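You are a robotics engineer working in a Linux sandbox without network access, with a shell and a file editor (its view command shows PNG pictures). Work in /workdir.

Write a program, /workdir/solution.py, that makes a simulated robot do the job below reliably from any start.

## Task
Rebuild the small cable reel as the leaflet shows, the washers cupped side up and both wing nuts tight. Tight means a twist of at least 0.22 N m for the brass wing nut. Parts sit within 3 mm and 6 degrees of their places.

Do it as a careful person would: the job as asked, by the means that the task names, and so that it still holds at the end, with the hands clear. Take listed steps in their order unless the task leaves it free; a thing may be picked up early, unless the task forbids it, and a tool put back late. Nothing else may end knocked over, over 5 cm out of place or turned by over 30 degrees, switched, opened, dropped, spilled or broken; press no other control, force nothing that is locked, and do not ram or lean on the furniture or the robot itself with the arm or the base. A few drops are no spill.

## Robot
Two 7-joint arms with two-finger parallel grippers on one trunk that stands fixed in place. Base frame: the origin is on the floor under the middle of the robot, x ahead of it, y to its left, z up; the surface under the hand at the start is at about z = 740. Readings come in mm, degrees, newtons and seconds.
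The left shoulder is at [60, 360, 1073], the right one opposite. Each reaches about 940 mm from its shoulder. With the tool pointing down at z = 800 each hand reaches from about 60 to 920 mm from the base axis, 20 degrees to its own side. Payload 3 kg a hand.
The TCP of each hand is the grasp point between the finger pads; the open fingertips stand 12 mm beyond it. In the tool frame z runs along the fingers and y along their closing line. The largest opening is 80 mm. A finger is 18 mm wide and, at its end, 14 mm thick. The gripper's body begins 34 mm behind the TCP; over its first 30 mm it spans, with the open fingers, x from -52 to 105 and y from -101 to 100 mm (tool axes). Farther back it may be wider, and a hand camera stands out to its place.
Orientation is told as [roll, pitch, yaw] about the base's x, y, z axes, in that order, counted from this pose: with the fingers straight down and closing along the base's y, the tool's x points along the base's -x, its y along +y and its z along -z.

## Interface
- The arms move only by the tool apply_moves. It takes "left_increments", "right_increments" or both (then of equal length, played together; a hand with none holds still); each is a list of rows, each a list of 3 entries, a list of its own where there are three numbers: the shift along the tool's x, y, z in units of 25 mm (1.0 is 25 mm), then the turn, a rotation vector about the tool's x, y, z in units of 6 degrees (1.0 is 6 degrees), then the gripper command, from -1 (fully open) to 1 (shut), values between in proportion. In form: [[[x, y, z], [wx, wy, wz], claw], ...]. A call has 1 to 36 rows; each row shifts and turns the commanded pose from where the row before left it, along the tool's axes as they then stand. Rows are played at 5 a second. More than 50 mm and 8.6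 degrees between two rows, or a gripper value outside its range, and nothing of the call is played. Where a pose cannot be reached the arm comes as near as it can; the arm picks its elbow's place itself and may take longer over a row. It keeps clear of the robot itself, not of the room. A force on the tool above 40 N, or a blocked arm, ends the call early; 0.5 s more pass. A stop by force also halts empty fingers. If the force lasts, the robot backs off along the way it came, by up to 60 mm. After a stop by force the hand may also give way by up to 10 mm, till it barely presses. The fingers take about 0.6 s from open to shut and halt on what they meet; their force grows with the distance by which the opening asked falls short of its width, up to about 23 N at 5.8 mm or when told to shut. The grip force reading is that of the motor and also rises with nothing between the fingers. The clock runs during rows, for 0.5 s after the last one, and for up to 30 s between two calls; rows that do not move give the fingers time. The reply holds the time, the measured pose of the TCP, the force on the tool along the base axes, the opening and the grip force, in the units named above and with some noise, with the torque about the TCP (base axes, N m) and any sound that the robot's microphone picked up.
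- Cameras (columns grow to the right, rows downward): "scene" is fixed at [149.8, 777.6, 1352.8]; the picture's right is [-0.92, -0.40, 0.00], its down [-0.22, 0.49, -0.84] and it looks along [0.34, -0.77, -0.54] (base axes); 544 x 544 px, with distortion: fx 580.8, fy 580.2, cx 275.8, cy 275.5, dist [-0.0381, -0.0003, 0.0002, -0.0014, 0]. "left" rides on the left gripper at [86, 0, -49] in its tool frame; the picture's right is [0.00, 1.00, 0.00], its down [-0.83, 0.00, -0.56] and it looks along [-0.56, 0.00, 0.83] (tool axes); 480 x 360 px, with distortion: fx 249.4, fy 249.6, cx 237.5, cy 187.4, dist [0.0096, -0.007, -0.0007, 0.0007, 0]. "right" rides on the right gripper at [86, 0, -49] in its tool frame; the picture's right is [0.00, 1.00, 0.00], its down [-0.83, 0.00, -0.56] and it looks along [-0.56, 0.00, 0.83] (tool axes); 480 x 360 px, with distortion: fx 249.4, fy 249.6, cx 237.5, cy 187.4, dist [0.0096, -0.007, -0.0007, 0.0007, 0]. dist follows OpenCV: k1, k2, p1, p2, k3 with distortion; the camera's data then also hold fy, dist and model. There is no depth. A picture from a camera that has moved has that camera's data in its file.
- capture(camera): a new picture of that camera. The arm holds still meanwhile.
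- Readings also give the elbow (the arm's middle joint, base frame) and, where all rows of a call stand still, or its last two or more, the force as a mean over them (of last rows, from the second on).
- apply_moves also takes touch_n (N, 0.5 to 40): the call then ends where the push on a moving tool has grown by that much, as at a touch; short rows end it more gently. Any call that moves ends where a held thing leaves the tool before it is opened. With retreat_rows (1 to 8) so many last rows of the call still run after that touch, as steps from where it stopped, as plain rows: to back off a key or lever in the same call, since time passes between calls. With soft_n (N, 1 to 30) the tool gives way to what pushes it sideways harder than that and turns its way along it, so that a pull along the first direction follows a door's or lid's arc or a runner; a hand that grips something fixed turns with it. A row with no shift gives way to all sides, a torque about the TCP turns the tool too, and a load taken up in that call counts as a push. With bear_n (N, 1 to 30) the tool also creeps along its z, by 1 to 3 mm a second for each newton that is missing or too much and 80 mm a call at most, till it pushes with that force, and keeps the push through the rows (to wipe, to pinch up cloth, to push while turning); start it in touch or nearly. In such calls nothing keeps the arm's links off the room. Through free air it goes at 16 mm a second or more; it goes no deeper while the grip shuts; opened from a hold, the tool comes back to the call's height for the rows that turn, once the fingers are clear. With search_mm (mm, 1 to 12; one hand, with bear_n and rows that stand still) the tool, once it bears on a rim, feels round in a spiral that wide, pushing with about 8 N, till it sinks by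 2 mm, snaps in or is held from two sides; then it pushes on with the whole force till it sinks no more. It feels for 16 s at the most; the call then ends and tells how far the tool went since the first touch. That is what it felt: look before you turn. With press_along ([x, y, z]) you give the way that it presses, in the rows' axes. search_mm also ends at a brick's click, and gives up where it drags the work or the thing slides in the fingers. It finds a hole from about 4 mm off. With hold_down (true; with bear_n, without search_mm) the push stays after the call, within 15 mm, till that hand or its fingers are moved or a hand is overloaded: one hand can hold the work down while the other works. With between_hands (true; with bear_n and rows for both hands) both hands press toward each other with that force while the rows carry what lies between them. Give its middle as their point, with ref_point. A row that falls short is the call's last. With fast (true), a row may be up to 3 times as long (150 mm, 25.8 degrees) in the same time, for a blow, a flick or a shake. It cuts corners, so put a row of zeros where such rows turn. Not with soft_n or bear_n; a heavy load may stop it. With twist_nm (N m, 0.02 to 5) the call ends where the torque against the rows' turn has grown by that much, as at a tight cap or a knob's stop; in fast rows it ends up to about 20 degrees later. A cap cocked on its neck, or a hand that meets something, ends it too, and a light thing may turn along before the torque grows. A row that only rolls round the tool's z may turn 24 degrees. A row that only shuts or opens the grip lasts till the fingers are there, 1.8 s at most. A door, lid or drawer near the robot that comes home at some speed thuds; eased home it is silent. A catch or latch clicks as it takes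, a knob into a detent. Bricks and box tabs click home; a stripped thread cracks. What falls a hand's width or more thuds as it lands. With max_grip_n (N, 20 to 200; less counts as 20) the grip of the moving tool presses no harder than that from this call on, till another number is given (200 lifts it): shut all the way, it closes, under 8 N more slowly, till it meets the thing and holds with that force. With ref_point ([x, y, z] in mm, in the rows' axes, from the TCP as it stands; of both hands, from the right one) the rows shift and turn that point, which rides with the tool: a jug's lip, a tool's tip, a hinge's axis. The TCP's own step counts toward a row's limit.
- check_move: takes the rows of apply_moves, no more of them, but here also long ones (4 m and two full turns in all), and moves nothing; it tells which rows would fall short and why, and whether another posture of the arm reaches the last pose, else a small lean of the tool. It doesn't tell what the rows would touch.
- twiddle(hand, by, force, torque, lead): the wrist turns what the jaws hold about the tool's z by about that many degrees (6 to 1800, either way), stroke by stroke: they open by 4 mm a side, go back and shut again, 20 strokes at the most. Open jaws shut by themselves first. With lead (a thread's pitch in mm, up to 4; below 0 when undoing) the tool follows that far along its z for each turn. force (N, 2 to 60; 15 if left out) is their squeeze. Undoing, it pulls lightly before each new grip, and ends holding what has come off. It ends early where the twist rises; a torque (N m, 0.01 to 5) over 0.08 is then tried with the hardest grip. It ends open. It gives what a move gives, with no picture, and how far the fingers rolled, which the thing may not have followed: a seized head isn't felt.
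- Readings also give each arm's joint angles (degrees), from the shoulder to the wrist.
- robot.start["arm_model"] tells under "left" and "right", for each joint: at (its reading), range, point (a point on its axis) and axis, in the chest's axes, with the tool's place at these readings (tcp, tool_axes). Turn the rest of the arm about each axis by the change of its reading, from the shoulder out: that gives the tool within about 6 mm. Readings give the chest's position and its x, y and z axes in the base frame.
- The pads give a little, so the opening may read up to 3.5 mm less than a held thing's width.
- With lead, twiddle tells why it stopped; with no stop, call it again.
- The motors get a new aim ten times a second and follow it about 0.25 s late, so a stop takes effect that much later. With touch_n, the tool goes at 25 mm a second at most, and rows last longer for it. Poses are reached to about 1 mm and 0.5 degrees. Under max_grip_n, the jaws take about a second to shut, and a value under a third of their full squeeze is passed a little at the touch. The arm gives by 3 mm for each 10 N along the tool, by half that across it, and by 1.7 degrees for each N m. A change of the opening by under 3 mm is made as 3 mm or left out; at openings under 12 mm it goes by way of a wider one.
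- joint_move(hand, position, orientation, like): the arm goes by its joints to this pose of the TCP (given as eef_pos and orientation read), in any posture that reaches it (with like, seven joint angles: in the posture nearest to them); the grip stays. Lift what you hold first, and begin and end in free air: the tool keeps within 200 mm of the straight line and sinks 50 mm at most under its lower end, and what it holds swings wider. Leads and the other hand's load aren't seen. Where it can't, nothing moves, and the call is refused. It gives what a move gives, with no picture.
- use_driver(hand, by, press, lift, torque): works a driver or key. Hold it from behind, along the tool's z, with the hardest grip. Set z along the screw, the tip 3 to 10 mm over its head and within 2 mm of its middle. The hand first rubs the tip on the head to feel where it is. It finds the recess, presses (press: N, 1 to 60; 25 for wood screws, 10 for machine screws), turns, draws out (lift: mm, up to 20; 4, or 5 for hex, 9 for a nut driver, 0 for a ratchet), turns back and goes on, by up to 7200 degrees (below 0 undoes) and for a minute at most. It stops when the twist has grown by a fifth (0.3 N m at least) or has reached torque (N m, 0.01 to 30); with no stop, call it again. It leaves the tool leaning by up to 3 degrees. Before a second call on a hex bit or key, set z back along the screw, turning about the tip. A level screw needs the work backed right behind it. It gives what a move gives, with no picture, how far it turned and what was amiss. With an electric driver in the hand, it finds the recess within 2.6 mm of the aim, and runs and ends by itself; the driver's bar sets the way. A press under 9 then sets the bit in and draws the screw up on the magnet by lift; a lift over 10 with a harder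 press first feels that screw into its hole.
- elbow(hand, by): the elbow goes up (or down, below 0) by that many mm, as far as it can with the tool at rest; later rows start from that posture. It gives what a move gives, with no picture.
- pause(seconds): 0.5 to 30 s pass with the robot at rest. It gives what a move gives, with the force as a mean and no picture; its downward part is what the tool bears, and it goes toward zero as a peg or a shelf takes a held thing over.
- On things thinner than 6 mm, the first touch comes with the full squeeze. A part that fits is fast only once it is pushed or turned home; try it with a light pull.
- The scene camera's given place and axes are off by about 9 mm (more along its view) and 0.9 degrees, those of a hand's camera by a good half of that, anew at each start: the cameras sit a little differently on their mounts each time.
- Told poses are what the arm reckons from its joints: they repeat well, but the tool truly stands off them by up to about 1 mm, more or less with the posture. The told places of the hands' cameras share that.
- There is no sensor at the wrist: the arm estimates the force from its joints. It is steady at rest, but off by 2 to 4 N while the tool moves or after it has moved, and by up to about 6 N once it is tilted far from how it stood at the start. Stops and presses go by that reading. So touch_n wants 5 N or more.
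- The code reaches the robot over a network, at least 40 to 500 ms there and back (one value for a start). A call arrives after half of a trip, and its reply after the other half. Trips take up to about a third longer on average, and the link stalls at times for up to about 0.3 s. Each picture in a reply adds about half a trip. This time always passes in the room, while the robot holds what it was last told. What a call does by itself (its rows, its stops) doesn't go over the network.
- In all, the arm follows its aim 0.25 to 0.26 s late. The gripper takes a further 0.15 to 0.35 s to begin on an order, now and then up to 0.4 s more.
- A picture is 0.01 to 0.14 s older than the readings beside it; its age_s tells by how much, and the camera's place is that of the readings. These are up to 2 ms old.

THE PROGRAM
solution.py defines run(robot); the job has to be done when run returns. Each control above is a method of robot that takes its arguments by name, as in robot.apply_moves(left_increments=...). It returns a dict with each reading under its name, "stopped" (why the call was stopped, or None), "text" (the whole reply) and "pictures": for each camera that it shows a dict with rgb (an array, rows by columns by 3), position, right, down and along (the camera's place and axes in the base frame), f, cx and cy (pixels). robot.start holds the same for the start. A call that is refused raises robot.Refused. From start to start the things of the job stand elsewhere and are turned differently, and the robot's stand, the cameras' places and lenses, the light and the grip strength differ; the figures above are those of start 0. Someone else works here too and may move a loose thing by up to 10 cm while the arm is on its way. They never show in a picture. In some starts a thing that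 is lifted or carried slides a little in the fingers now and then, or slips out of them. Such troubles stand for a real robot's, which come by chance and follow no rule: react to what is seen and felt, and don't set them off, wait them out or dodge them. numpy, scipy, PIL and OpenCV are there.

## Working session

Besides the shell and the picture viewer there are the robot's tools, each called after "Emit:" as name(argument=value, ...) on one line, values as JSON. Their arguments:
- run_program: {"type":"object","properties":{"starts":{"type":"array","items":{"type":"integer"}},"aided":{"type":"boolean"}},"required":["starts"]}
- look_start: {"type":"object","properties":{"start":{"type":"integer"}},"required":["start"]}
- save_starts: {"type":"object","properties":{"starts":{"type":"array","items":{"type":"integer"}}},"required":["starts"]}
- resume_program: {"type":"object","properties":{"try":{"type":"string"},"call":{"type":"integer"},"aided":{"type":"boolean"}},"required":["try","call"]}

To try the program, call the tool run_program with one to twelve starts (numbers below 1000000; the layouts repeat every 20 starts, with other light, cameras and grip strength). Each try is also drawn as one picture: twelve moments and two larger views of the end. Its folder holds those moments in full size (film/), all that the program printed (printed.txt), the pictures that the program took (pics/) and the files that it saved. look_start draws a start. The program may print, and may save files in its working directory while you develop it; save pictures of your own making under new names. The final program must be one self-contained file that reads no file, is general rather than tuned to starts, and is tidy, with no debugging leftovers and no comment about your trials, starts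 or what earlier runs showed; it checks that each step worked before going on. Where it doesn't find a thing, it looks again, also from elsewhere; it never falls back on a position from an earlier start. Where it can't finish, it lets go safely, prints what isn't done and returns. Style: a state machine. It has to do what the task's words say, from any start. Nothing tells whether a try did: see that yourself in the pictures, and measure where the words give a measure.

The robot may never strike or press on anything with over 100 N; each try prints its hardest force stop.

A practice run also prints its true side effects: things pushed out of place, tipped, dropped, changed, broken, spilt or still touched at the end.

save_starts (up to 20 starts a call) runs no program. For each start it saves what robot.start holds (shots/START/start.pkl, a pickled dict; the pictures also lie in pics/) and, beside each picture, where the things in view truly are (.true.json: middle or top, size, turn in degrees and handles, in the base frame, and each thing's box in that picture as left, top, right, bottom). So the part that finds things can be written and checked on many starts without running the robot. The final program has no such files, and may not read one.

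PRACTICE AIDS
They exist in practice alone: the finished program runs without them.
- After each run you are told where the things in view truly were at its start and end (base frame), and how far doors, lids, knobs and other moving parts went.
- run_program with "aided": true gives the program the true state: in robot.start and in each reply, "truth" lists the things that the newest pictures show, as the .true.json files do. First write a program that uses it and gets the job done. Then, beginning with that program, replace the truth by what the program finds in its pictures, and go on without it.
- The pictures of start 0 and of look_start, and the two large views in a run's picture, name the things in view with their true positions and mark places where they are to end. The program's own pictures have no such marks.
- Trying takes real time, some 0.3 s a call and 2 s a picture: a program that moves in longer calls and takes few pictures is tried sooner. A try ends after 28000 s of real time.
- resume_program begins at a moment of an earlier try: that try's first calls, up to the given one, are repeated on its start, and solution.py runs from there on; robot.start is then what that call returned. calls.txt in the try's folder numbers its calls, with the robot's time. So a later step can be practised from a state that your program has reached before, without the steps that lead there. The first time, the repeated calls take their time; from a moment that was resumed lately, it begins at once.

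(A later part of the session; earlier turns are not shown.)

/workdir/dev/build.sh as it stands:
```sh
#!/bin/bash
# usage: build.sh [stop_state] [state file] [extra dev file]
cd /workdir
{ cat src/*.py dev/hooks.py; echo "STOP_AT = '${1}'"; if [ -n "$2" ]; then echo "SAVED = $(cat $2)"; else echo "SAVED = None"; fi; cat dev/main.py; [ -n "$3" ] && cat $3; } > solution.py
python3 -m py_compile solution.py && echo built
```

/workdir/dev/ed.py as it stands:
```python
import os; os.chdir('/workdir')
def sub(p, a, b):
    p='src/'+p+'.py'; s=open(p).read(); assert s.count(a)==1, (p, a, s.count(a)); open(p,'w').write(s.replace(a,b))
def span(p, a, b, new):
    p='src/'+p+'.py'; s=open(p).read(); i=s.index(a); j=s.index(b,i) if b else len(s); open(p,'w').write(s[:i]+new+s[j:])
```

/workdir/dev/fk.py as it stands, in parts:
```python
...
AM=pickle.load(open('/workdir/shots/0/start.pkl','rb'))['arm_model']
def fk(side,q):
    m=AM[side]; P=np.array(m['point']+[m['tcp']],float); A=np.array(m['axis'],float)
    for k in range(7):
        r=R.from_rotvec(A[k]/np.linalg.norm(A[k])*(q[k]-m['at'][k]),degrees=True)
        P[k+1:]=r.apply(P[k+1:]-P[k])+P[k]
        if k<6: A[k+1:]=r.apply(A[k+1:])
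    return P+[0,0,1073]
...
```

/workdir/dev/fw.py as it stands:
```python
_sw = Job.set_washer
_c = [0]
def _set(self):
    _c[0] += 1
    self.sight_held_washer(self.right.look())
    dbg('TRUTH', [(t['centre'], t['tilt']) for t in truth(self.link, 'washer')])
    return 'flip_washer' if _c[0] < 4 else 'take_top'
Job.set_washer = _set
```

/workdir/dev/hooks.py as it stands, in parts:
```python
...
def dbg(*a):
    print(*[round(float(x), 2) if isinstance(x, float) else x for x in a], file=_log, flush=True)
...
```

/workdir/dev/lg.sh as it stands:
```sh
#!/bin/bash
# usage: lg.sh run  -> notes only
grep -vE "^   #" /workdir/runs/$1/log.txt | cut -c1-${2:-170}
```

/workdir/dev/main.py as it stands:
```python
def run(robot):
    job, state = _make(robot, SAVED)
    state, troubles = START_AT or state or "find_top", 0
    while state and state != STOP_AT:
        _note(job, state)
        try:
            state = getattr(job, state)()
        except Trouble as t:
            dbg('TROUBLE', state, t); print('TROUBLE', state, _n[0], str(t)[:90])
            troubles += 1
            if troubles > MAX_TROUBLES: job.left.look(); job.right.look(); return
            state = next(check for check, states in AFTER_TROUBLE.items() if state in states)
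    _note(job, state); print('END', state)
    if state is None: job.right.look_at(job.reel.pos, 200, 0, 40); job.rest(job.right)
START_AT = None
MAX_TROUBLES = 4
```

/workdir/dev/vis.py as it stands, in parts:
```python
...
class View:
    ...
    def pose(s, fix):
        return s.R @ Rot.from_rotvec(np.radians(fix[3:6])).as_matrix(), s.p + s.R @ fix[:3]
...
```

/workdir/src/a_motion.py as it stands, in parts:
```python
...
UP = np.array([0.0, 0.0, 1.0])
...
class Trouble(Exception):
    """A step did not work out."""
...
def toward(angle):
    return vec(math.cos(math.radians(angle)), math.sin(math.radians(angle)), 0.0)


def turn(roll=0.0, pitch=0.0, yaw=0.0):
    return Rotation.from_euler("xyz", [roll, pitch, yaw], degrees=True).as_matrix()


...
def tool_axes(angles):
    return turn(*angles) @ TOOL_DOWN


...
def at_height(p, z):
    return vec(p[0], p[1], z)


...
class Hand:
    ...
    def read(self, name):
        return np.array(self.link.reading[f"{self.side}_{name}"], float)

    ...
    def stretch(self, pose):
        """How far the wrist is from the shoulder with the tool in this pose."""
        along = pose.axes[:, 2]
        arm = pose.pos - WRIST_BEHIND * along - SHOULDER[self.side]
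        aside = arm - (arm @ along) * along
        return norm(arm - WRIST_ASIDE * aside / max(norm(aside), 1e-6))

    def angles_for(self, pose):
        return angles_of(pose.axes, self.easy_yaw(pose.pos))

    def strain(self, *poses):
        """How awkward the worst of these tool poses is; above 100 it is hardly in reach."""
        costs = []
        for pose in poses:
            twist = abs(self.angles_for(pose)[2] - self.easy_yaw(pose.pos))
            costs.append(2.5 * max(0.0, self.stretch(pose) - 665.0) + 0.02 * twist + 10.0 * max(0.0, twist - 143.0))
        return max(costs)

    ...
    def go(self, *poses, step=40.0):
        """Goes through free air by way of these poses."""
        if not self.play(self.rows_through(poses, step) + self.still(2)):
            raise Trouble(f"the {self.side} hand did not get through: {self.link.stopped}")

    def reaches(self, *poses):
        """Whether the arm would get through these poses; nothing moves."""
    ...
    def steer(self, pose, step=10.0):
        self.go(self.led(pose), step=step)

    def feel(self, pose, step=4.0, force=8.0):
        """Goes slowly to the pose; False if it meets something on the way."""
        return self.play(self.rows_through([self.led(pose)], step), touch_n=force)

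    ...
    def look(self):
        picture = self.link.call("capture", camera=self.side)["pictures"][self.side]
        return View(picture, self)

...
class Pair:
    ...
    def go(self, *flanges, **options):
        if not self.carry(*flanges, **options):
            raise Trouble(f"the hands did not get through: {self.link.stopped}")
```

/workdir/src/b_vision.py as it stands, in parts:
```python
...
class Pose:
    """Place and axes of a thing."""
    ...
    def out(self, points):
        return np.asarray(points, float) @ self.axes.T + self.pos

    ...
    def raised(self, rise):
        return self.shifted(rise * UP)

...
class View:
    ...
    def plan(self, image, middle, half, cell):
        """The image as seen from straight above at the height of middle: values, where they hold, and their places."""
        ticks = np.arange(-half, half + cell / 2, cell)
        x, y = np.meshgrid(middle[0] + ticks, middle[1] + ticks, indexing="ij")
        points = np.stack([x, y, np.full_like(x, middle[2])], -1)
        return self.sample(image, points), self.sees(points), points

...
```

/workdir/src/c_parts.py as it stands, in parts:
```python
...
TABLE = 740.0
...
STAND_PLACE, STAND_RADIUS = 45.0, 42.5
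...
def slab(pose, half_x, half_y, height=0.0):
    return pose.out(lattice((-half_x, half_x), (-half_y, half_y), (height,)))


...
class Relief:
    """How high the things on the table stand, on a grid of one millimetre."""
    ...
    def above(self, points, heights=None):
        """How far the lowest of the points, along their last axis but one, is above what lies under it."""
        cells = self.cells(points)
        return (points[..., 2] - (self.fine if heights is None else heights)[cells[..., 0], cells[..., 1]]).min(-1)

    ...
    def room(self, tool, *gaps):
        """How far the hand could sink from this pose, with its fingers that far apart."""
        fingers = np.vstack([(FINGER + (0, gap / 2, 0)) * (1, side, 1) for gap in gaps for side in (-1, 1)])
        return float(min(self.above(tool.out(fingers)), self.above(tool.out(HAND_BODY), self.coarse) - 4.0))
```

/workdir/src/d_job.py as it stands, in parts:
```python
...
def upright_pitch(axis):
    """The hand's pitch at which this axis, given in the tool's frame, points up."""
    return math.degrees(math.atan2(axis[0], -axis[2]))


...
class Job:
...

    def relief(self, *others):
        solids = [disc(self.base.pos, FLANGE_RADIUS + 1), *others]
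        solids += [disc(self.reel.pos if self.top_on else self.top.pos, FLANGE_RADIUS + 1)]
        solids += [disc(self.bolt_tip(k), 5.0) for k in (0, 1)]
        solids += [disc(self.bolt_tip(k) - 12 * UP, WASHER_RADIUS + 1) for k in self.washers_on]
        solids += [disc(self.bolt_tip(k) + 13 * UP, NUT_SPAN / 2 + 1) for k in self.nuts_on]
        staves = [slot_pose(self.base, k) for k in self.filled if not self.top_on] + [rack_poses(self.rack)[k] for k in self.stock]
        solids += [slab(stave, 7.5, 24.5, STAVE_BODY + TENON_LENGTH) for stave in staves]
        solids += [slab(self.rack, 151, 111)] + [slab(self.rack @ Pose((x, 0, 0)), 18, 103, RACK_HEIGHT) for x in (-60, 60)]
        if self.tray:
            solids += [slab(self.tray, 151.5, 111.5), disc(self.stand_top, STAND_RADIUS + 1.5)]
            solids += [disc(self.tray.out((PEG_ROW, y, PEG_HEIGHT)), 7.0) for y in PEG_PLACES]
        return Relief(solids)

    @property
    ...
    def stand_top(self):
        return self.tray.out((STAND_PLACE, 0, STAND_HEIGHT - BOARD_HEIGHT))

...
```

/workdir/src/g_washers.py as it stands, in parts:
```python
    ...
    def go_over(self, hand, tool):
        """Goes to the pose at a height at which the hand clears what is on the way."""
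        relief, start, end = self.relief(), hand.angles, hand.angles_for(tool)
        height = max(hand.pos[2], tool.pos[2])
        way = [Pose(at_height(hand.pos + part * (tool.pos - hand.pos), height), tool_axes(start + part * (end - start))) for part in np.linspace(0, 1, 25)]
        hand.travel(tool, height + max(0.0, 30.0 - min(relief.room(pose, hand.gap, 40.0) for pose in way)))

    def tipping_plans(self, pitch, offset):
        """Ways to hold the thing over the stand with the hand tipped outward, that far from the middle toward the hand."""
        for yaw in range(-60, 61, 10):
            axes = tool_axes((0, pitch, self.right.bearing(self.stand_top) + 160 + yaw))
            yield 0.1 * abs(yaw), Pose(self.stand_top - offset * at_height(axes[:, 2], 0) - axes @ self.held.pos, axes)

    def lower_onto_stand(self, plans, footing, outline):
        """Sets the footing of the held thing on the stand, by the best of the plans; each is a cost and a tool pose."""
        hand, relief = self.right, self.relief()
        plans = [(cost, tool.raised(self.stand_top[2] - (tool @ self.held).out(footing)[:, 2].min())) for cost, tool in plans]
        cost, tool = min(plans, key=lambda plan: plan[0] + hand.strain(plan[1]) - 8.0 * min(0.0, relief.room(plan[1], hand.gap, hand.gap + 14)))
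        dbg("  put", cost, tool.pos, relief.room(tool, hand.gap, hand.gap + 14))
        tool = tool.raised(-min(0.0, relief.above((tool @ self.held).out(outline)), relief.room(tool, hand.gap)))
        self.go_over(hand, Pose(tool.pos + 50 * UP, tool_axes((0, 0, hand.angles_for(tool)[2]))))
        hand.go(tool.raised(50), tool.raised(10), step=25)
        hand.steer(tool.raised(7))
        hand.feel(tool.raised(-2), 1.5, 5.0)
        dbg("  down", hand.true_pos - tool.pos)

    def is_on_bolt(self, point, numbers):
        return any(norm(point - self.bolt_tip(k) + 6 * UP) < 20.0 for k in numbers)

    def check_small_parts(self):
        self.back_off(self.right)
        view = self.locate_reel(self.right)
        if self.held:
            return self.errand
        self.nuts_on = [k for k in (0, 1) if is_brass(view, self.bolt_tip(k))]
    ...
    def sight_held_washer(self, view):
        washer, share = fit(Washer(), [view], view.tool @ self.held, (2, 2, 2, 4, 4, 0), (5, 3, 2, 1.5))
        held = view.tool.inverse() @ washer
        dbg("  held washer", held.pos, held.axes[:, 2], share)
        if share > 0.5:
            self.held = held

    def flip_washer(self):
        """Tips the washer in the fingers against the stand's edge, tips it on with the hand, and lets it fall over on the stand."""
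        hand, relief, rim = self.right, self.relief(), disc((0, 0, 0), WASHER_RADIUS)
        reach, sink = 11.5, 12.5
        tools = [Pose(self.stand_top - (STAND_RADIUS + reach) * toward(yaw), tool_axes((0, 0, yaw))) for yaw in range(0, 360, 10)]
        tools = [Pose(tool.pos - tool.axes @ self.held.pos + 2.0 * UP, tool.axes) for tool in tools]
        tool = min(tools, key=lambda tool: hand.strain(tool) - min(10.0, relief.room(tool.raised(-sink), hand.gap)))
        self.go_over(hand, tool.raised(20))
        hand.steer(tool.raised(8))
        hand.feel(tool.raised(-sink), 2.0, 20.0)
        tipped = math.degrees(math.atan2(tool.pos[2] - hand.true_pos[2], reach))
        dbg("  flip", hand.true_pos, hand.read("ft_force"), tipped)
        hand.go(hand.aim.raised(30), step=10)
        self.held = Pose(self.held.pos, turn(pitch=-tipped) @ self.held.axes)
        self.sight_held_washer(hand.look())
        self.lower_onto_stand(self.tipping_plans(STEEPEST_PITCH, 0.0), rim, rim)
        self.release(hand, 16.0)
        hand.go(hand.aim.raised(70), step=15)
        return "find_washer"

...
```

```bash
cd /workdir; python3 - <<'E'
exec(open('dev/ed.py').read())
sub('d_job','''        return Relief(solids)
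''','''        behind = max(self.base.pos[0] + 175.0, max(solid[:, 0].max() for solid in solids) + 15.0)
        solids += [slab(Pose((behind + 90.0, self.base.pos[1], TABLE)), 90.0 - 0.5 * rise, 360.0, rise + 50.0) for rise in range(0, 160, 50)]
        return Relief(solids)
''')
sub('d_job','''    def relief(self, *others):
''','''    def relief(self, *others):
        """All that is known to stand on the table, and behind it a slope where the leaflet may lean."""
''')
span('g_washers','''    def tipping_plans''','''    def is_on_bolt''','''    def tipping_plans(self, pitch, offset):
        """Ways to hold the thing over the stand with the hand tipped, that far from the middle toward the hand."""
        for yaw in range(0, 360, 10):
            axes = tool_axes((0, pitch, yaw))
            tool = Pose(self.stand_top - offset * at_height(axes[:, 2], 0) - axes @ self.held.pos, axes)
            yield 0.2 * max(0.0, 540.0 - self.right.stretch(tool)), tool

    def lower_onto_stand(self, plans, footing, outline):
        """Sets the footing of the held thing on the stand, by the best of the plans; each is a cost and a tool pose."""
        hand, relief = self.right, self.relief()
        plans = [(cost, tool.raised(self.stand_top[2] - (tool @ self.held).out(footing)[:, 2].min())) for cost, tool in plans]
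        plans.sort(key=lambda plan: plan[0] + hand.strain(plan[1]) - 8.0 * min(0.0, relief.room(plan[1], hand.gap, hand.gap + 14)))
        for cost, tool in plans[:12]:
            dbg("  put", cost, tool.pos, hand.angles_for(tool), hand.stretch(tool), relief.room(tool, hand.gap, hand.gap + 14))
            tool = tool.raised(-min(0.0, relief.above((tool @ self.held).out(outline)), relief.room(tool, hand.gap)))
            upright = Pose(tool.pos + 50 * UP, tool_axes((0, 0, hand.angles_for(tool)[2])))
            if hand.reaches(upright, tool.raised(50), tool):
                break
        else:
            raise Trouble("the hand cannot set the part on the stand")
        self.go_over(hand, upright)
        hand.go(tool.raised(50), tool.raised(10), step=25)
        hand.steer(tool.raised(7))
        hand.feel(tool.raised(-2), 1.5, 5.0)
        dbg("  down", hand.true_pos - tool.pos)

''')
sub('g_washers','''self.stand_top - (STAND_RADIUS + reach) * toward(yaw)''','''self.stand_top + (STAND_RADIUS + reach) * toward(yaw)''')
sub('g_washers','''        self.held = Pose(self.held.pos, turn(pitch=-tipped) @ self.held.axes)
        self.sight_held_washer(hand.look())
''','''        self.held = Pose(self.held.pos, turn(pitch=tipped) @ self.held.axes)
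        dbg("  now", upright_pitch(self.held.axes[:, 2])); hand.look()
''')
E
dev/build.sh take_top runs/027_start5/state148.txt dev/fw.py
```

```text
built
```

Emit:
resume_program(try="027_start5", call=148, aided=true)

```text
start 5: the program ran to its end; ended at 379 s after 76 calls; force stops 0; side effects: rl washer1 is still touched; picture: runs/033_start5/film.png
truly, at the start (base frame, mm): bolted reel flange middle [429.0, -28.0, 803.0], turned -24.0 degrees; reel stave middle [415.0, 357.0, 801.0], turned -7.0 degrees; reel stave middle [407.0, 289.0, 801.0], turned -7.0 degrees; reel stave middle [399.0, 221.0, 801.0], turned -7.0 degrees; reel stave middle [534.0, 343.0, 801.0], turned -7.0 degrees; reel stave middle [526.0, 275.0, 801.0], turned -7.0 degrees; reel stave middle [519.0, 208.0, 801.0], turned -7.0 degrees; loose reel flange middle [481.0, -335.0, 790.0], turned -104.0 degrees; cupped washer middle [348.0, -218.0, 761.0], turned -104.0 degrees; cupped washer middle [336.0, -269.0, 761.0], turned -104.0 degrees; brass wing nut middle [369.0, -395.0, 757.0], turned -129.0 degrees; brass wing nut middle [360.0, -326.0, 757.0], turned -180.0 degrees; leaflet middle [745.0, -95.0, 873.0], turned -93.0 degrees; stave board middle [467.0, 282.0, 750.0], turned -97.0 degrees; flange board middle [438.0, -324.0, 762.0], turned -104.0 degrees
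truly, at the end (base frame, mm): bolted reel flange middle [429.0, -28.0, 803.0], turned -24.0 degrees; reel stave middle [381.0, -61.0, 797.0], turned 35.0 degrees; reel stave middle [423.0, 30.0, 797.0], turned -85.0 degrees; reel stave middle [482.0, -52.0, 797.0], turned 155.0 degrees; reel stave middle [435.0, -85.0, 797.0], turned -85.0 degrees; reel stave middle [376.0, -3.0, 797.0], turned -25.0 degrees; reel stave middle [477.0, 6.0, 797.0], turned -144.0 degrees; loose reel flange middle [429.0, -27.0, 843.0], turned -25.0 degrees; cupped washer middle [348.0, -220.0, 761.0], turned -104.0 degrees; cupped washer middle [472.0, -315.0, 811.0], turned -45.0 degrees; brass wing nut middle [369.0, -395.0, 757.0], turned -130.0 degrees; brass wing nut middle [360.0, -324.0, 756.0], turned 177.0 degrees; flange board middle [437.0, -326.0, 762.0], turned -104.0 degrees; stave board middle [467.0, 282.0, 750.0], turned -97.0 degrees; leaflet middle [745.0, -95.0, 873.0], turned -93.0 degrees
END take_top
```

```bash
cd /workdir; dev/lg.sh 033_start5 150 | sed -n '9,80p' | grep -v "board\|washers"; grep -E "o\[[-0-9.]*,5[0-9]" runs/033_start5/log.txt | cut -c1-200
```

```text
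   NEW 150 cupped washer [ 348. -218.  761.] -104.0 0
   NEW 150 cupped washer [ 336. -269.  761.] -104.0 0
   NEW 150 brass wing nut [ 371. -393.  757.] -129.0 90
   NEW 150 brass wing nut [ 363. -326.  757.] -180.0 90
STATE take_washer after call 150
  washer grip 0.0 0.0 -116.7
   NEW 152 leaflet [745. -95. 873.] -93.0 0
  washer seen [ 336.06 -268.64  763.06] 0.96 1.0
  washer grip 0.0 0.0 -116.69
STATE set_washer after call 157
   NEW 158 cupped washer [ 335. -269.  787.] -103.0 0
  held washer [-0.2  -0.19  4.33] [ 0.04  0.01 -1.  ] 0.78
TRUTH [([348.0, -218.0, 761.0], 0), ([335.0, -269.0, 787.0], 0)]
STATE flip_washer after call 158
  flip [ 517.1 -292.8  780.8] [-0.7  1.5  9.1] 39.66
  now -37.45
   NEW 163 cupped washer [ 515. -295.  805.] -110.0 44
  put 13.68 [ 483.77 -337.8   804.53] [  0.  56. -60.] 467.28 6.36
  check every row is in reach
  down [ 0.13  0.   -1.83]
STATE find_washer after call 170
   NEW 172 cupped washer [ 470. -315.  786.] 138.0 0
STATE take_washer after call 172
  washer grip 0.0 0.0 -128.85
  washer seen [ 469.94 -316.08  788.84] 0.65 1.0
  washer grip 1.05 0.0 -143.88
      >> stopped in row 7 (right hand): the force on the tool changed by as much as was asked; the commanded pose now lies on the row's line, as far a
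STATE set_washer after call 179
   NEW 180 cupped washer [ 470. -316.  811.] 138.0 0
  held washer [-0.46 -0.04  8.36] [ 0.02 -0.   -1.  ] 0.97
TRUTH [([348.0, -218.0, 761.0], 0), ([470.0, -316.0, 811.0], 0)]
STATE flip_washer after call 180
  flip [ 421.5 -268.8  782.2] [-1.7  0.5  1.8] 46.61
  now -45.33
   NEW 185 cupped washer [ 422. -268.  802.] 162.0 1
  put 18.69 [ 400.19 -317.33  806.61] [  0.  56. -30.] 442.77 8.15
  check every row is in reach
  down [-0.59  0.03 -2.21]
STATE find_washer after call 192
   NEW 194 cupped washer [ 390. -300.  751.] 71.0 0
STATE take_washer after call 194
  washer grip 0.0 0.0 -124.86
  washer seen [ 389.67 -300.68  753.86] 0.64 0.96
  washer grip 31.41 3.14 -124.8
      >> stopped in row 9 (right hand): the force on the tool changed by as much as was asked; the commanded pose now lies on the row's line, as far a
STATE set_washer after call 201
   NEW 202 cupped washer [ 389. -300.  777.] 71.0 0
  held washer [-0.49 -0.05  8.36] [ 0.03  0.   -1.  ] 0.94
TRUTH [([348.0, -218.0, 761.0], 0), ([389.0, -300.0, 777.0], 0)]
STATE flip_washer after call 202
  flip [ 517.5 -293.   782. ] [1.9 3.5 3.4] 47.07
  now -45.58
  put 13.29 [ 485.79 -340.35  806.65] [  0.  56. -60.] 469.42 8.48
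  check every row is in reach
      >> the right forearm leant on something, up to 8 N
      >> stopped in row 7 (right hand): the force on the tool changed by as much as was asked; the commanded pose now lies on the row's line, as far a
  down [ 0.51 -0.25 -0.95]
STATE find_washer after call 214
STATE take_washer after call 216
  washer grip 0.0 0.0 -128.8
  washer seen [ 472.06 -315.33  788.83] 0.68 1.0
  washer grip 0.0 0.0 -128.81
   #166 t282.5 apply r n11 p[484.2,-339.4,815.4] o[0.6,55.9,-59.2] F[2.1,0.2,0.5] T[-0.18,0.01,0.39] g34.0/33.1 j[-139,-50,123,120,66,103,2] e[311,-234,1239] 
   #167 t283.7 apply r n3 p[483.7,-337.2,811.4] o[-0.3,55.8,-60.4] F[1.3,-0.6,0.5] T[-0.15,-0.09,0.33] g34.0/33.1 j[-139,-51,123,121,66,102,3] e[311,-232,1237] 
   #168 t285.5 apply r n6 p[483.9,-337.8,802.7] o[-0.5,56.3,-60.6] F[1.2,1.2,-0.1] T[-0.17,-0.07,0.37] g34.0/32.8 j[-140,-52,124,120,67,103,2] e[317,-233,1230] {'touch_n': 5.0}
   #169 t286.7 apply r n1 p[483.9,-337.9,802.7] o[-0.5,56.3,-60.6] F[1.2,1.1,0.0] T[-0.18,-0.07,0.36] g52.1/0.1 j[-140,-52,124,120,67,103,2] e[317,-233,1230] 
   #170 t288.7 apply r n7 p[484.0,-338.0,872.4] o[-0.5,56.3,-60.6] F[0.6,0.4,0.1] T[-0.12,-0.12,0.2] g52.1/0.1 j[-135,-44,117,122,62,106,6] e[287,-236,1273] 
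   #188 t319.0 apply r n11 p[400.7,-317.8,816.3] o[0.0,55.9,-30.1] F[-0.9,-0.3,0.4] T[-0.17,-0.28,0.27] g34.0/32.7 j[-131,-42,128,128,44,94,-10] e[273,-217,1275] 
   #189 t320.3 apply r n3 p[400.3,-317.7,813.6] o[-0.2,56.0,-29.7] F[0.1,-0.6,0.6] T[-0.16,-0.27,0.31] g34.0/32.4 j[-131,-42,128,128,44,94,-10] e[274,-216,1273] 
   #190 t322.1 apply r n6 p[399.6,-317.3,804.4] o[-0.2,56.1,-30.2] F[1.0,0.7,2.5] T[-0.26,-0.37,0.42] g34.0/32.9 j[-133,-43,130,128,45,93,-10] e[279,-217,1269] {'touch_n': 5.0}
   #191 t323.5 apply r n1 p[399.6,-317.4,804.4] o[-0.2,56.1,-30.2] F[1.0,0.7,2.6] T[-0.25,-0.36,0.41] g52.1/0.0 j[-133,-43,130,128,45,93,-10] e[279,-217,1269] 
   #192 t325.5 apply r n7 p[399.5,-317.7,874.6] o[-0.2,56.0,-30.2] F[0.0,0.4,-0.1] T[-0.16,-0.22,0.21] g52.1/0.0 j[-127,-33,122,130,38,97,-5] e[241,-237,1315] 
   #210 t356.8 apply r n11 p[484.9,-340.4,816.1] o[-0.1,55.8,-60.1] F[2.6,0.1,0.8] T[-0.23,-0.24,0.44] g34.0/33.0 j[-64,45,50,126,7,63,44] e[231,-566,1260] 
   #211 t358.0 apply r n3 p[486.2,-340.5,813.8] o[-0.3,56.3,-60.2] F[3.0,1.0,1.3] T[-0.33,-0.21,0.47] g34.0/32.8 j[-64,46,50,126,7,64,44] e[233,-568,1256] 
   #212 t360.1 apply r n7 p[486.3,-340.6,805.7] o[-0.2,55.8,-60.1] F[1.5,1.0,1.0] T[-0.21,-0.24,0.3] g34.0/32.6 j[-63,46,49,126,6,63,44] e[236,-568,1253] {'touch_n': 5.0}
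   #213 t361.3 apply r n1 p[486.2,-340.5,805.7] o[-0.1,55.8,-60.1] F[1.4,1.2,0.8] T[-0.19,-0.24,0.31] g52.1/0.1 j[-63,46,49,126,6,63,44] e[236,-568,1253] 
   #214 t363.4 apply r n7 p[486.2,-340.4,875.6] o[-0.2,55.8,-60.1] F[1.2,0.6,-0.4] T[-0.07,-0.02,0.35] g52.1/0.1 j[-69,38,57,128,11,69,45] e[206,-549,1296] 
```

```bash
cd /workdir; cat dev/fk.py; python3 dev/fk.py 033_start5; grep -B3 -A2 "leant" runs/033_start5/log.txt | cut -c1-220; ls runs/033_start5/film; cat runs/033_start5/calls.txt | sed -n '205,216p' | cut -c1-150
```

```text
import pickle,re,sys,numpy as np
from scipy.spatial.transform import Rotation as R
AM=pickle.load(open('/workdir/shots/0/start.pkl','rb'))['arm_model']
def fk(side,q):
    m=AM[side]; P=np.array(m['point']+[m['tcp']],float); A=np.array(m['axis'],float)
    for k in range(7):
        r=R.from_rotvec(A[k]/np.linalg.norm(A[k])*(q[k]-m['at'][k]),degrees=True)
        P[k+1:]=r.apply(P[k+1:]-P[k])+P[k]
        if k<6: A[k+1:]=r.apply(A[k+1:])
    return P+[0,0,1073]
if __name__=='__main__':
  np.set_printoptions(precision=0,suppress=True)
  for run in sys.argv[1:]:
    low=[]
    for l in open(f'/workdir/runs/{run}/log.txt'):
        m=re.search(r'#(\d+) .* apply (.) .* o\[(.*?)\].* j\[(.*?)\]',l)
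        if m:
            q=[float(x) for x in m[4].split(',')]; P=fk({'l':'left','r':'right'}[m[2]],q); low.append((P[5,2],m[1],m[2],m[3],q,P[3],P[5],P[7]))
    print(run,*min(low,key=lambda x:x[0])[1:])
033_start5 199 r -0.1,0.0,55.1 [-53.0, 28.0, 45.0, 156.0, -80.0, 20.0, 13.0] [ 227. -484. 1325.] [ 355. -382.  968.] [ 387. -302.  760.]
   #210 t356.8 apply r n11 p[484.9,-340.4,816.1] o[-0.1,55.8,-60.1] F[2.6,0.1,0.8] T[-0.23,-0.24,0.44] g34.0/33.0 j[-64,45,50,126,7,63,44] e[231,-566,1260] 
   #211 t358.0 apply r n3 p[486.2,-340.5,813.8] o[-0.3,56.3,-60.2] F[3.0,1.0,1.3] T[-0.33,-0.21,0.47] g34.0/32.8 j[-64,46,50,126,7,64,44] e[233,-568,1256] 
   #212 t360.1 apply r n7 p[486.3,-340.6,805.7] o[-0.2,55.8,-60.1] F[1.5,1.0,1.0] T[-0.21,-0.24,0.3] g34.0/32.6 j[-63,46,49,126,6,63,44] e[236,-568,1253] {'touch_n': 5.0}
      >> the right forearm leant on something, up to 8 N
      >> stopped in row 7 (right hand): the force on the tool changed by as much as was asked; the commanded pose now lies on the row's line, as far along as the tool got
  down [ 0.51 -0.25 -0.95]
00_0s.png
01_32s.png
02_52s.png
03_75s.png
04_92s.png
05_118s.png
06_139s.png
07_177s.png
08_211s.png
09_265s.png
10_312s.png
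11_379s.png
205 347.8 s apply_moves
206 349.5 s apply_moves
207 349.6 s capture
208 349.8 s check_move
209 354.0 s apply_moves
210 356.8 s apply_moves
211 358.0 s apply_moves
212 360.1 s apply_moves
213 361.3 s apply_moves
214 363.4 s apply_moves
215 366.8 s apply_moves
216 366.9 s capture
```

View /workdir/runs/033_start5/film.png

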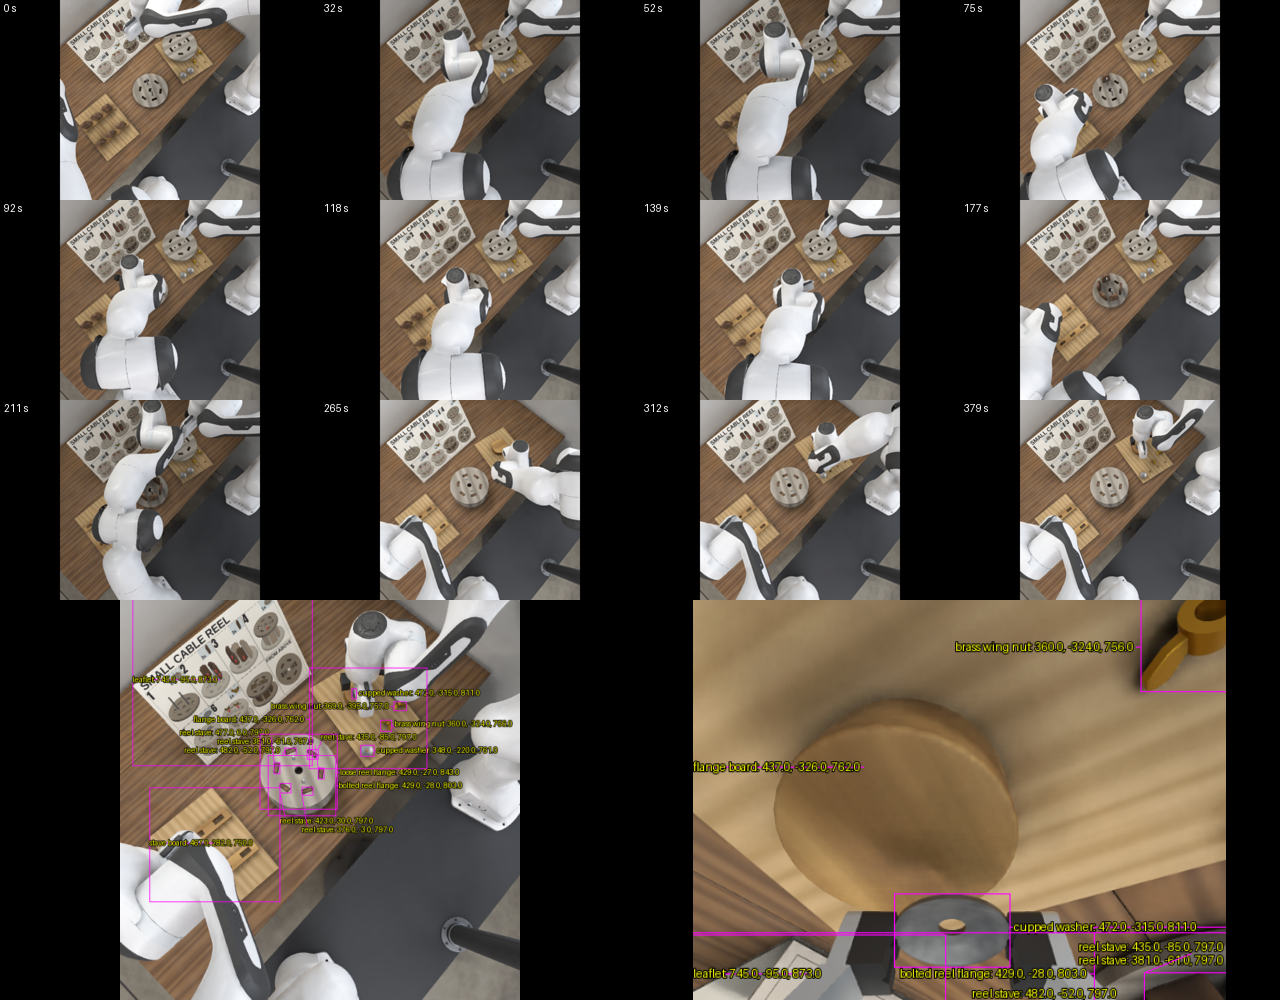

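```bash
cd /workdir; python3 - <<'E'
import sys; sys.path.insert(0,'dev')
from fk import *
np.set_printoptions(precision=0,suppress=True)
print(AM['right']['range'])
for q in ([-63,46,49,126,6,63,44],[-140,-52,124,120,67,103,2],[-50,25,51,158,-152,58,-24]):
    print(fk('right',q)[2:].tolist().__repr__()[:0], *fk('right',q)[2:])
E
grep -B2 -A1 "leant" runs/031_start5/log.txt | cut -c1-220; grep -l leant runs/*/log.txt; grep -h -B1 leant runs/0[0-2]*/log.txt | cut -c1-200 | head -20
```

```text
[[-164.0, 164.0], [-99.0, 99.0], [-164.0, 164.0], [6.0, 174.0], [-164.0, 164.0], [-33.0, 179.0], [-209.0, 119.0]]
 [ 163. -563. 1293.] [ 236. -568. 1254.] [ 500. -489.  974.] [ 500. -489.  974.] [ 525. -412.  861.] [ 482. -341.  805.]
 [ 251. -200. 1268.] [ 317. -234. 1231.] [ 541. -450.  992.] [ 541. -450.  992.] [ 524. -412.  860.] [ 483. -340.  805.]
 [ 146. -462. 1359.] [ 225. -457. 1337.] [ 349. -338.  984.] [ 349. -338.  984.] [ 401. -318.  858.] [ 480. -343.  802.]
   #159 t270.2 apply r n14 p[466.8,-324.8,854.3] o[0.0,0.0,143.4] F[-0.7,1.6,0.3] T[-0.33,-0.25,-0.05] g34.0/33.3 j[-97,-12,107,154,28,26,-158] e[149,-279,1377] 
   #160 t273.9 apply r n15 p[464.8,-321.2,871.7] o[-6.5,77.8,137.9] F[-2.8,9.2,3.6] T[0.24,0.07,-0.68] g34.0/32.9 j[-63,-85,134,159,71,-13,-122] e[-33,-48,1043] 
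      >> the right forearm leant on something, up to 69 N
      >> hardest press of base, trunk or arm so far: 42 N
runs/011_start1/log.txt
runs/031_start5/log.txt
runs/033_start5/log.txt
   #122 t230.8 apply r n7 p[700.8,-288.7,862.0] o[0.1,-7.9,152.7] F[-0.7,-0.8,-0.9] T[-0.07,0.05,-0.04] g80.1/0.1 j[135,-60,-116,96,-52,68,-119] 
      >> the right forearm leant on something, up to 25 N
```

```bash
cd /workdir; cat > solution.py <<'E'
def run(robot):
    r=robot.capture(camera='scene')
    r=robot.pause(seconds=1)
    print(r['text'])
    r=robot.apply_moves(right_increments=[[[0,0,0],[0,0,0],1]]*2)
    print(r['text'][:300])
E
```

```text
(no output)
```

Emit:
resume_program(try="033_start5", call=212)

```text
start 5: the program ran to its end; ended at 363 s after 3 calls; force stops 0; side effects: none; picture: runs/034_start5/film.png
truly, at the start (base frame, mm): bolted reel flange middle [429.0, -28.0, 803.0], turned -24.0 degrees; reel stave middle [415.0, 357.0, 801.0], turned -7.0 degrees; reel stave middle [407.0, 289.0, 801.0], turned -7.0 degrees; reel stave middle [399.0, 221.0, 801.0], turned -7.0 degrees; reel stave middle [534.0, 343.0, 801.0], turned -7.0 degrees; reel stave middle [526.0, 275.0, 801.0], turned -7.0 degrees; reel stave middle [519.0, 208.0, 801.0], turned -7.0 degrees; loose reel flange middle [481.0, -335.0, 790.0], turned -104.0 degrees; cupped washer middle [348.0, -218.0, 761.0], turned -104.0 degrees; cupped washer middle [336.0, -269.0, 761.0], turned -104.0 degrees; brass wing nut middle [369.0, -395.0, 757.0], turned -129.0 degrees; brass wing nut middle [360.0, -326.0, 757.0], turned -180.0 degrees; leaflet middle [745.0, -95.0, 873.0], turned -93.0 degrees; stave board middle [467.0, 282.0, 750.0], turned -97.0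 degrees; flange board middle [438.0, -324.0, 762.0], turned -104.0 degrees
truly, at the end (base frame, mm): bolted reel flange middle [429.0, -28.0, 803.0], turned -24.0 degrees; reel stave middle [381.0, -61.0, 797.0], turned 35.0 degrees; reel stave middle [423.0, 30.0, 797.0], turned -85.0 degrees; reel stave middle [482.0, -52.0, 797.0], turned 155.0 degrees; reel stave middle [435.0, -85.0, 797.0], turned -85.0 degrees; reel stave middle [376.0, -3.0, 797.0], turned -25.0 degrees; reel stave middle [477.0, 6.0, 797.0], turned -144.0 degrees; loose reel flange middle [429.0, -27.0, 843.0], turned -25.0 degrees; cupped washer middle [348.0, -218.0, 761.0], turned -104.0 degrees; cupped washer middle [492.0, -349.0, 786.0], turned -71.0 degrees; brass wing nut middle [371.0, -393.0, 757.0], turned -129.0 degrees; brass wing nut middle [363.0, -326.0, 757.0], turned -180.0 degrees; flange board middle [438.0, -324.0, 762.0], turned -104.0 degrees; stave board middle [467.0, 282.0, 750.0], turned -97.0 degrees; leaflet middle [745.0, -95.0, 873.0], turned -93.0 degrees
clock: 361.7
left_eef_pos: [417.1, 340.0, 1030.7]
left_orientation: [-0.2, -0.2, 0.2]
left_ft_force: [0.6, -0.2, 0.5]
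left_mean force: [0.66, -0.26, 0.43]
left_torque: [0.14, -0.07, -0.09]
left_finger_gap: 80.0
left_grasp_force: 0.1
left_joint angles: [5.4, -31.4, -2.3, 155.7, -1.2, 55.5, 4.4]
left_elbow: [-34.0, 372.0, 1386.1]
right_eef_pos: [485.5, -340.3, 807.3]
right_orientation: [0.3, 56.1, -60.0]
right_ft_force: [0.5, 1.7, 1.3]
right_mean force: [0.46, 1.61, 1.3]
right_torque: [-0.21, -0.35, 0.34]
right_finger_gap: 0.0
right_grasp_force: 23.8
right_joint angles: [-64.2, 46.8, 50.1, 126.0, 5.6, 62.5, 44.6]
right_elbow: [233.1, -572.9, 1250.9]
the right forearm leant on something, up to 13 N
chest position: [-0.5, 0.5, 1072.9]
chest axes: [[1.0, 0.0, 0.0004], [0.0, 1.0, -0.0004], [-0.0004, 0.0004, 1.0]]
clock: 362.7
left_eef_pos: [417.1, 340.0, 1030.7]
left_orientation: [-0.2, -0.2, 0.2]
left_ft_force: [0.7, -0.3, 0.4]
left_mean force: [0.65, -0.25, 0.45]
left_torque: [0.16, -0.05, -0.07]
left_finger_gap: 80.0
left_grasp_force: 0.2
left_joint angles: [5.4, -31.4, -2.3, 155.7, -1.2, 55.5, 4.4]
left_
```

```bash
cd /workdir; ls runs/034_start5/pics runs/034_start5/film | tail -20; python3 - <<'E'
from PIL import Image
import glob
a=Image.open(sorted(glob.glob('runs/034_start5/pics/*scene.png'))[-1]).convert('RGB')
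b=Image.open('runs/034_start5/film.png').convert('RGB').crop((120,600,520,1000)).resize((544,544))
m=Image.new('RGB',(1088,544)); m.paste(a,(0,0)); m.paste(b,(544,0)); m.save('m.png')
E
```

```text
runs/034_start5/film:
00_244s.png
01_258s.png
02_273s.png
03_273s.png
04_289s.png
05_306s.png
06_323s.png
07_341s.png
08_360s.png
09_360s.png
10_360s.png
11_363s.png

runs/034_start5/pics:
253_scene.json
253_scene.png
```

View /workdir/m.png

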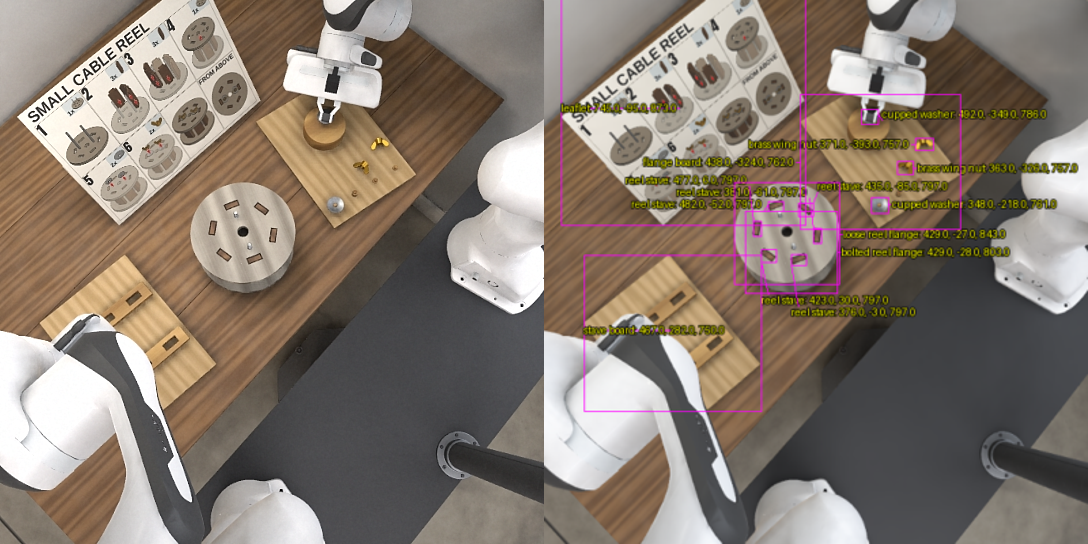

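```bash
cd /workdir; cat > solution.py <<'E'
def run(robot):
    robot.joint_move(hand='left',position=[330,150,1130],orientation=[0,-48,-85])
    r=robot.capture(camera='left')
    print([l for l in r['text'].split('\n') if 'lean' in l])
E
```

```text
(no output)
```

Emit:
resume_program(try="033_start5", call=212)

```text
start 5: the program ran to its end; ended at 363 s after 2 calls; force stops 0; side effects: none; picture: runs/035_start5/film.png
truly, at the start (base frame, mm): bolted reel flange middle [429.0, -28.0, 803.0], turned -24.0 degrees; reel stave middle [415.0, 357.0, 801.0], turned -7.0 degrees; reel stave middle [407.0, 289.0, 801.0], turned -7.0 degrees; reel stave middle [399.0, 221.0, 801.0], turned -7.0 degrees; reel stave middle [534.0, 343.0, 801.0], turned -7.0 degrees; reel stave middle [526.0, 275.0, 801.0], turned -7.0 degrees; reel stave middle [519.0, 208.0, 801.0], turned -7.0 degrees; loose reel flange middle [481.0, -335.0, 790.0], turned -104.0 degrees; cupped washer middle [348.0, -218.0, 761.0], turned -104.0 degrees; cupped washer middle [336.0, -269.0, 761.0], turned -104.0 degrees; brass wing nut middle [369.0, -395.0, 757.0], turned -129.0 degrees; brass wing nut middle [360.0, -326.0, 757.0], turned -180.0 degrees; leaflet middle [745.0, -95.0, 873.0], turned -93.0 degrees; stave board middle [467.0, 282.0, 750.0], turned -97.0 degrees; flange board middle [438.0, -324.0, 762.0], turned -104.0 degrees
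truly, at the end (base frame, mm): bolted reel flange middle [429.0, -28.0, 803.0], turned -24.0 degrees; reel stave middle [381.0, -61.0, 797.0], turned 35.0 degrees; reel stave middle [423.0, 30.0, 797.0], turned -85.0 degrees; reel stave middle [482.0, -52.0, 797.0], turned 155.0 degrees; reel stave middle [435.0, -85.0, 797.0], turned -85.0 degrees; reel stave middle [376.0, -3.0, 797.0], turned -25.0 degrees; reel stave middle [477.0, 6.0, 797.0], turned -144.0 degrees; loose reel flange middle [429.0, -27.0, 843.0], turned -25.0 degrees; cupped washer middle [348.0, -218.0, 761.0], turned -104.0 degrees; cupped washer middle [492.0, -349.0, 786.0], turned -71.0 degrees; brass wing nut middle [371.0, -393.0, 757.0], turned -129.0 degrees; brass wing nut middle [363.0, -326.0, 757.0], turned -180.0 degrees; flange board middle [438.0, -324.0, 762.0], turned -104.0 degrees; leaflet middle [745.0, -95.0, 873.0], turned -93.0 degrees; stave board middle [467.0, 282.0, 750.0], turned -97.0 degrees
[]
```

```bash
cd /workdir; cp $(ls runs/035_start5/pics/*left.png | tail -1) m.png
```

```text
(no output)
```

View /workdir/m.png

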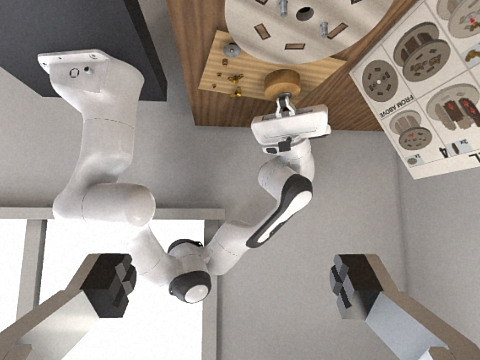

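```bash
cd /workdir; cat > dev/el.py <<'E'
import re,sys,numpy as np
for run in sys.argv[1:]:
    E={'l':[],'r':[]}; st=None
    for l in open(f'{run}/log.txt'):
        if l.startswith('STATE'): st=l.split()[1]
        m=re.search(r'#(\d+) .* (?:apply|elbow|joint) (.) .* j\[(.*?)\] e\[(.*?)\]',l)
        if m: E[m[2]].append(([int(x) for x in m[4].split(',')],m[1],st))
    out=[]
    for s in 'lr':
        if E[s]:
            o=max(E[s],key=lambda e:abs(e[0][1])); i=min(E[s],key=lambda e:abs(e[0][1]))
            out.append(f"{s}: out {o[0]} {o[2]}#{o[1]} in {i[0]} {i[2]}#{i[1]}")
    print(run[5:],' | '.join(out).replace(', ',','))
E
python3 dev/el.py runs/02[5-8]_* runs/011_start1 | cut -c1-200
```

```text
025_start0 l: out [44,364,1399] take_stave#52 in [224,156,1269] take_top#125 | r: out [29,-385,1397] take_washer#142 in [51,-71,1225] set_washer#155
025_start2 l: out [143,379,1388] take_stave#55 in [211,293,1355] set_stave#64 | r: out [-27,-390,1386] find_top#9 in [193,-311,1367] find_top#3
025_start4 l: out [192,360,1372] take_stave#52 in [328,237,1213] set_stave#32 | r: out [64,-357,1400] find_top#1 in [-32,-330,1385] find_top#9
025_start5 l: out [71,373,1399] take_stave#52 in [303,159,1158] take_top#125 | r: out [268,-440,1312] stand_nut#205 in [52,-107,1279] set_washer#155
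025_start6 l: out [108,353,1396] take_stave#52 in [296,157,1172] take_top#125 | r: out [54,-390,1398] find_nut#178 in [204,-246,1343] set_washer#157
025_start7 l: out [55,376,1399] take_stave#52 in [235,250,1326] set_stave#96 | r: out [46,-386,1398] find_top#5 in [167,-340,1381] find_top#3
026_start0 l: out [53,372,1399] take_stave#88 in [209,145,1269] take_top#134 | r: out [-22,-403,1386] find_washer#151 in [47,-68,1218] set_washer#165
026_start5 l: out [71,389,1398] take_stave#88 in [302,157,1157] take_top#134 | r: out [51,-499,1369] find_nut#292 in [110,-76,1227] take_nut#320
027_start0 l: out [-5,432,1385] find_rack#134 in [208,146,1270] take_top#148 | r: out [1,-381,1393] find_top#5 in [26,-53,1180] tighten#560
027_start10 l: out [333,387,1251] take_stave#37 in [350,245,1169] set_stave#133 | r: out [310,-364,1283] find_top#7 in [-32,-326,1384] find_top#9
027_start13 l: out [89,375,1398] find_rack#148 in [266,199,1269] check_staves#146 | r: out [65,-362,1400] find_top#1 in [225,-325,1353] find_top#3
027_start5 l: out [68,392,1398] take_stave#88 in [302,159,1160] take_top#134 | r: out [35,-421,1393] find_washer#149 in [46,-102,1273] set_washer#163
028_start1 l: out [240,408,1341] take_stave#105 in [22,123,1295] dropped#114 | r: out [65,-359,1400] find_top#1 in [233,-328,1348] find_top#3
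028_start10 l: out [79,357,1399] find_rack#18 in [328,250,1223] find_base#16 | r: out [310,-363,1283] find_top#7 in [-32,-327,1385] find_top#9
028_start12 l: out [79,346,1399] find_rack#18 in [223,276,1343] set_stave#33 | r: out [93,-358,1398] find_top#5 in [208,-338,1363] find_top#3
028_start15 l: out [-18,432,1382] dropped#62 in [252,235,1306] set_stave#32 | r: out [15,-385,1396] find_top#5 in [148,-354,1387] find_top#3
028_start18 l: out [90,343,1398] find_base#10 in [226,226,1320] find_base#16 | r: out [78,-383,1398] find_top#7 in [64,-350,1399] find_top#1
028_start19 l: out [80,362,1399] find_rack#18 in [227,209,1310] set_stave#84 | r: out [145,-367,1388] find_top#5 in [-31,-338,1386] find_top#9
028_start2 l: out [-41,446,1371] dropped#79 in [233,276,1337] set_stave#33 | r: out [-27,-390,1386] find_top#9 in [192,-311,1368] find_top#3
028_start6 l: out [23,390,1396] dropped#45 in [231,266,1335] set_stave#33 | r: out [57,-369,1399] find_top#5 in [-30,-349,1387] find_top#9
028_start8 l: out [80,375,1399] take_stave#54 in [220,258,1339] set_stave#50 | r: out [61,-365,1400] find_top#5 in [178,-328,1376] find_top#3
028_start9 l: out [78,346,1399] find_rack#18 in [237,269,1332] set_stave#32 | r: out [-27,-410,1384] find_top#5 in [115,-352,1395] find_top#3
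011_start1 
```

```bash
cd /workdir; python3 - <<'E'
from PIL import Image
import glob
m=Image.new('RGB',(5*272,4*272))
for s in range(20):
    m.paste(Image.open(glob.glob(f'shots/{s}/pics/*scene.png')[0]).convert('RGB').resize((272,272)),(s%5*272,s//5*272))
m.save('m.png')
E
```

```text
(no output)
```

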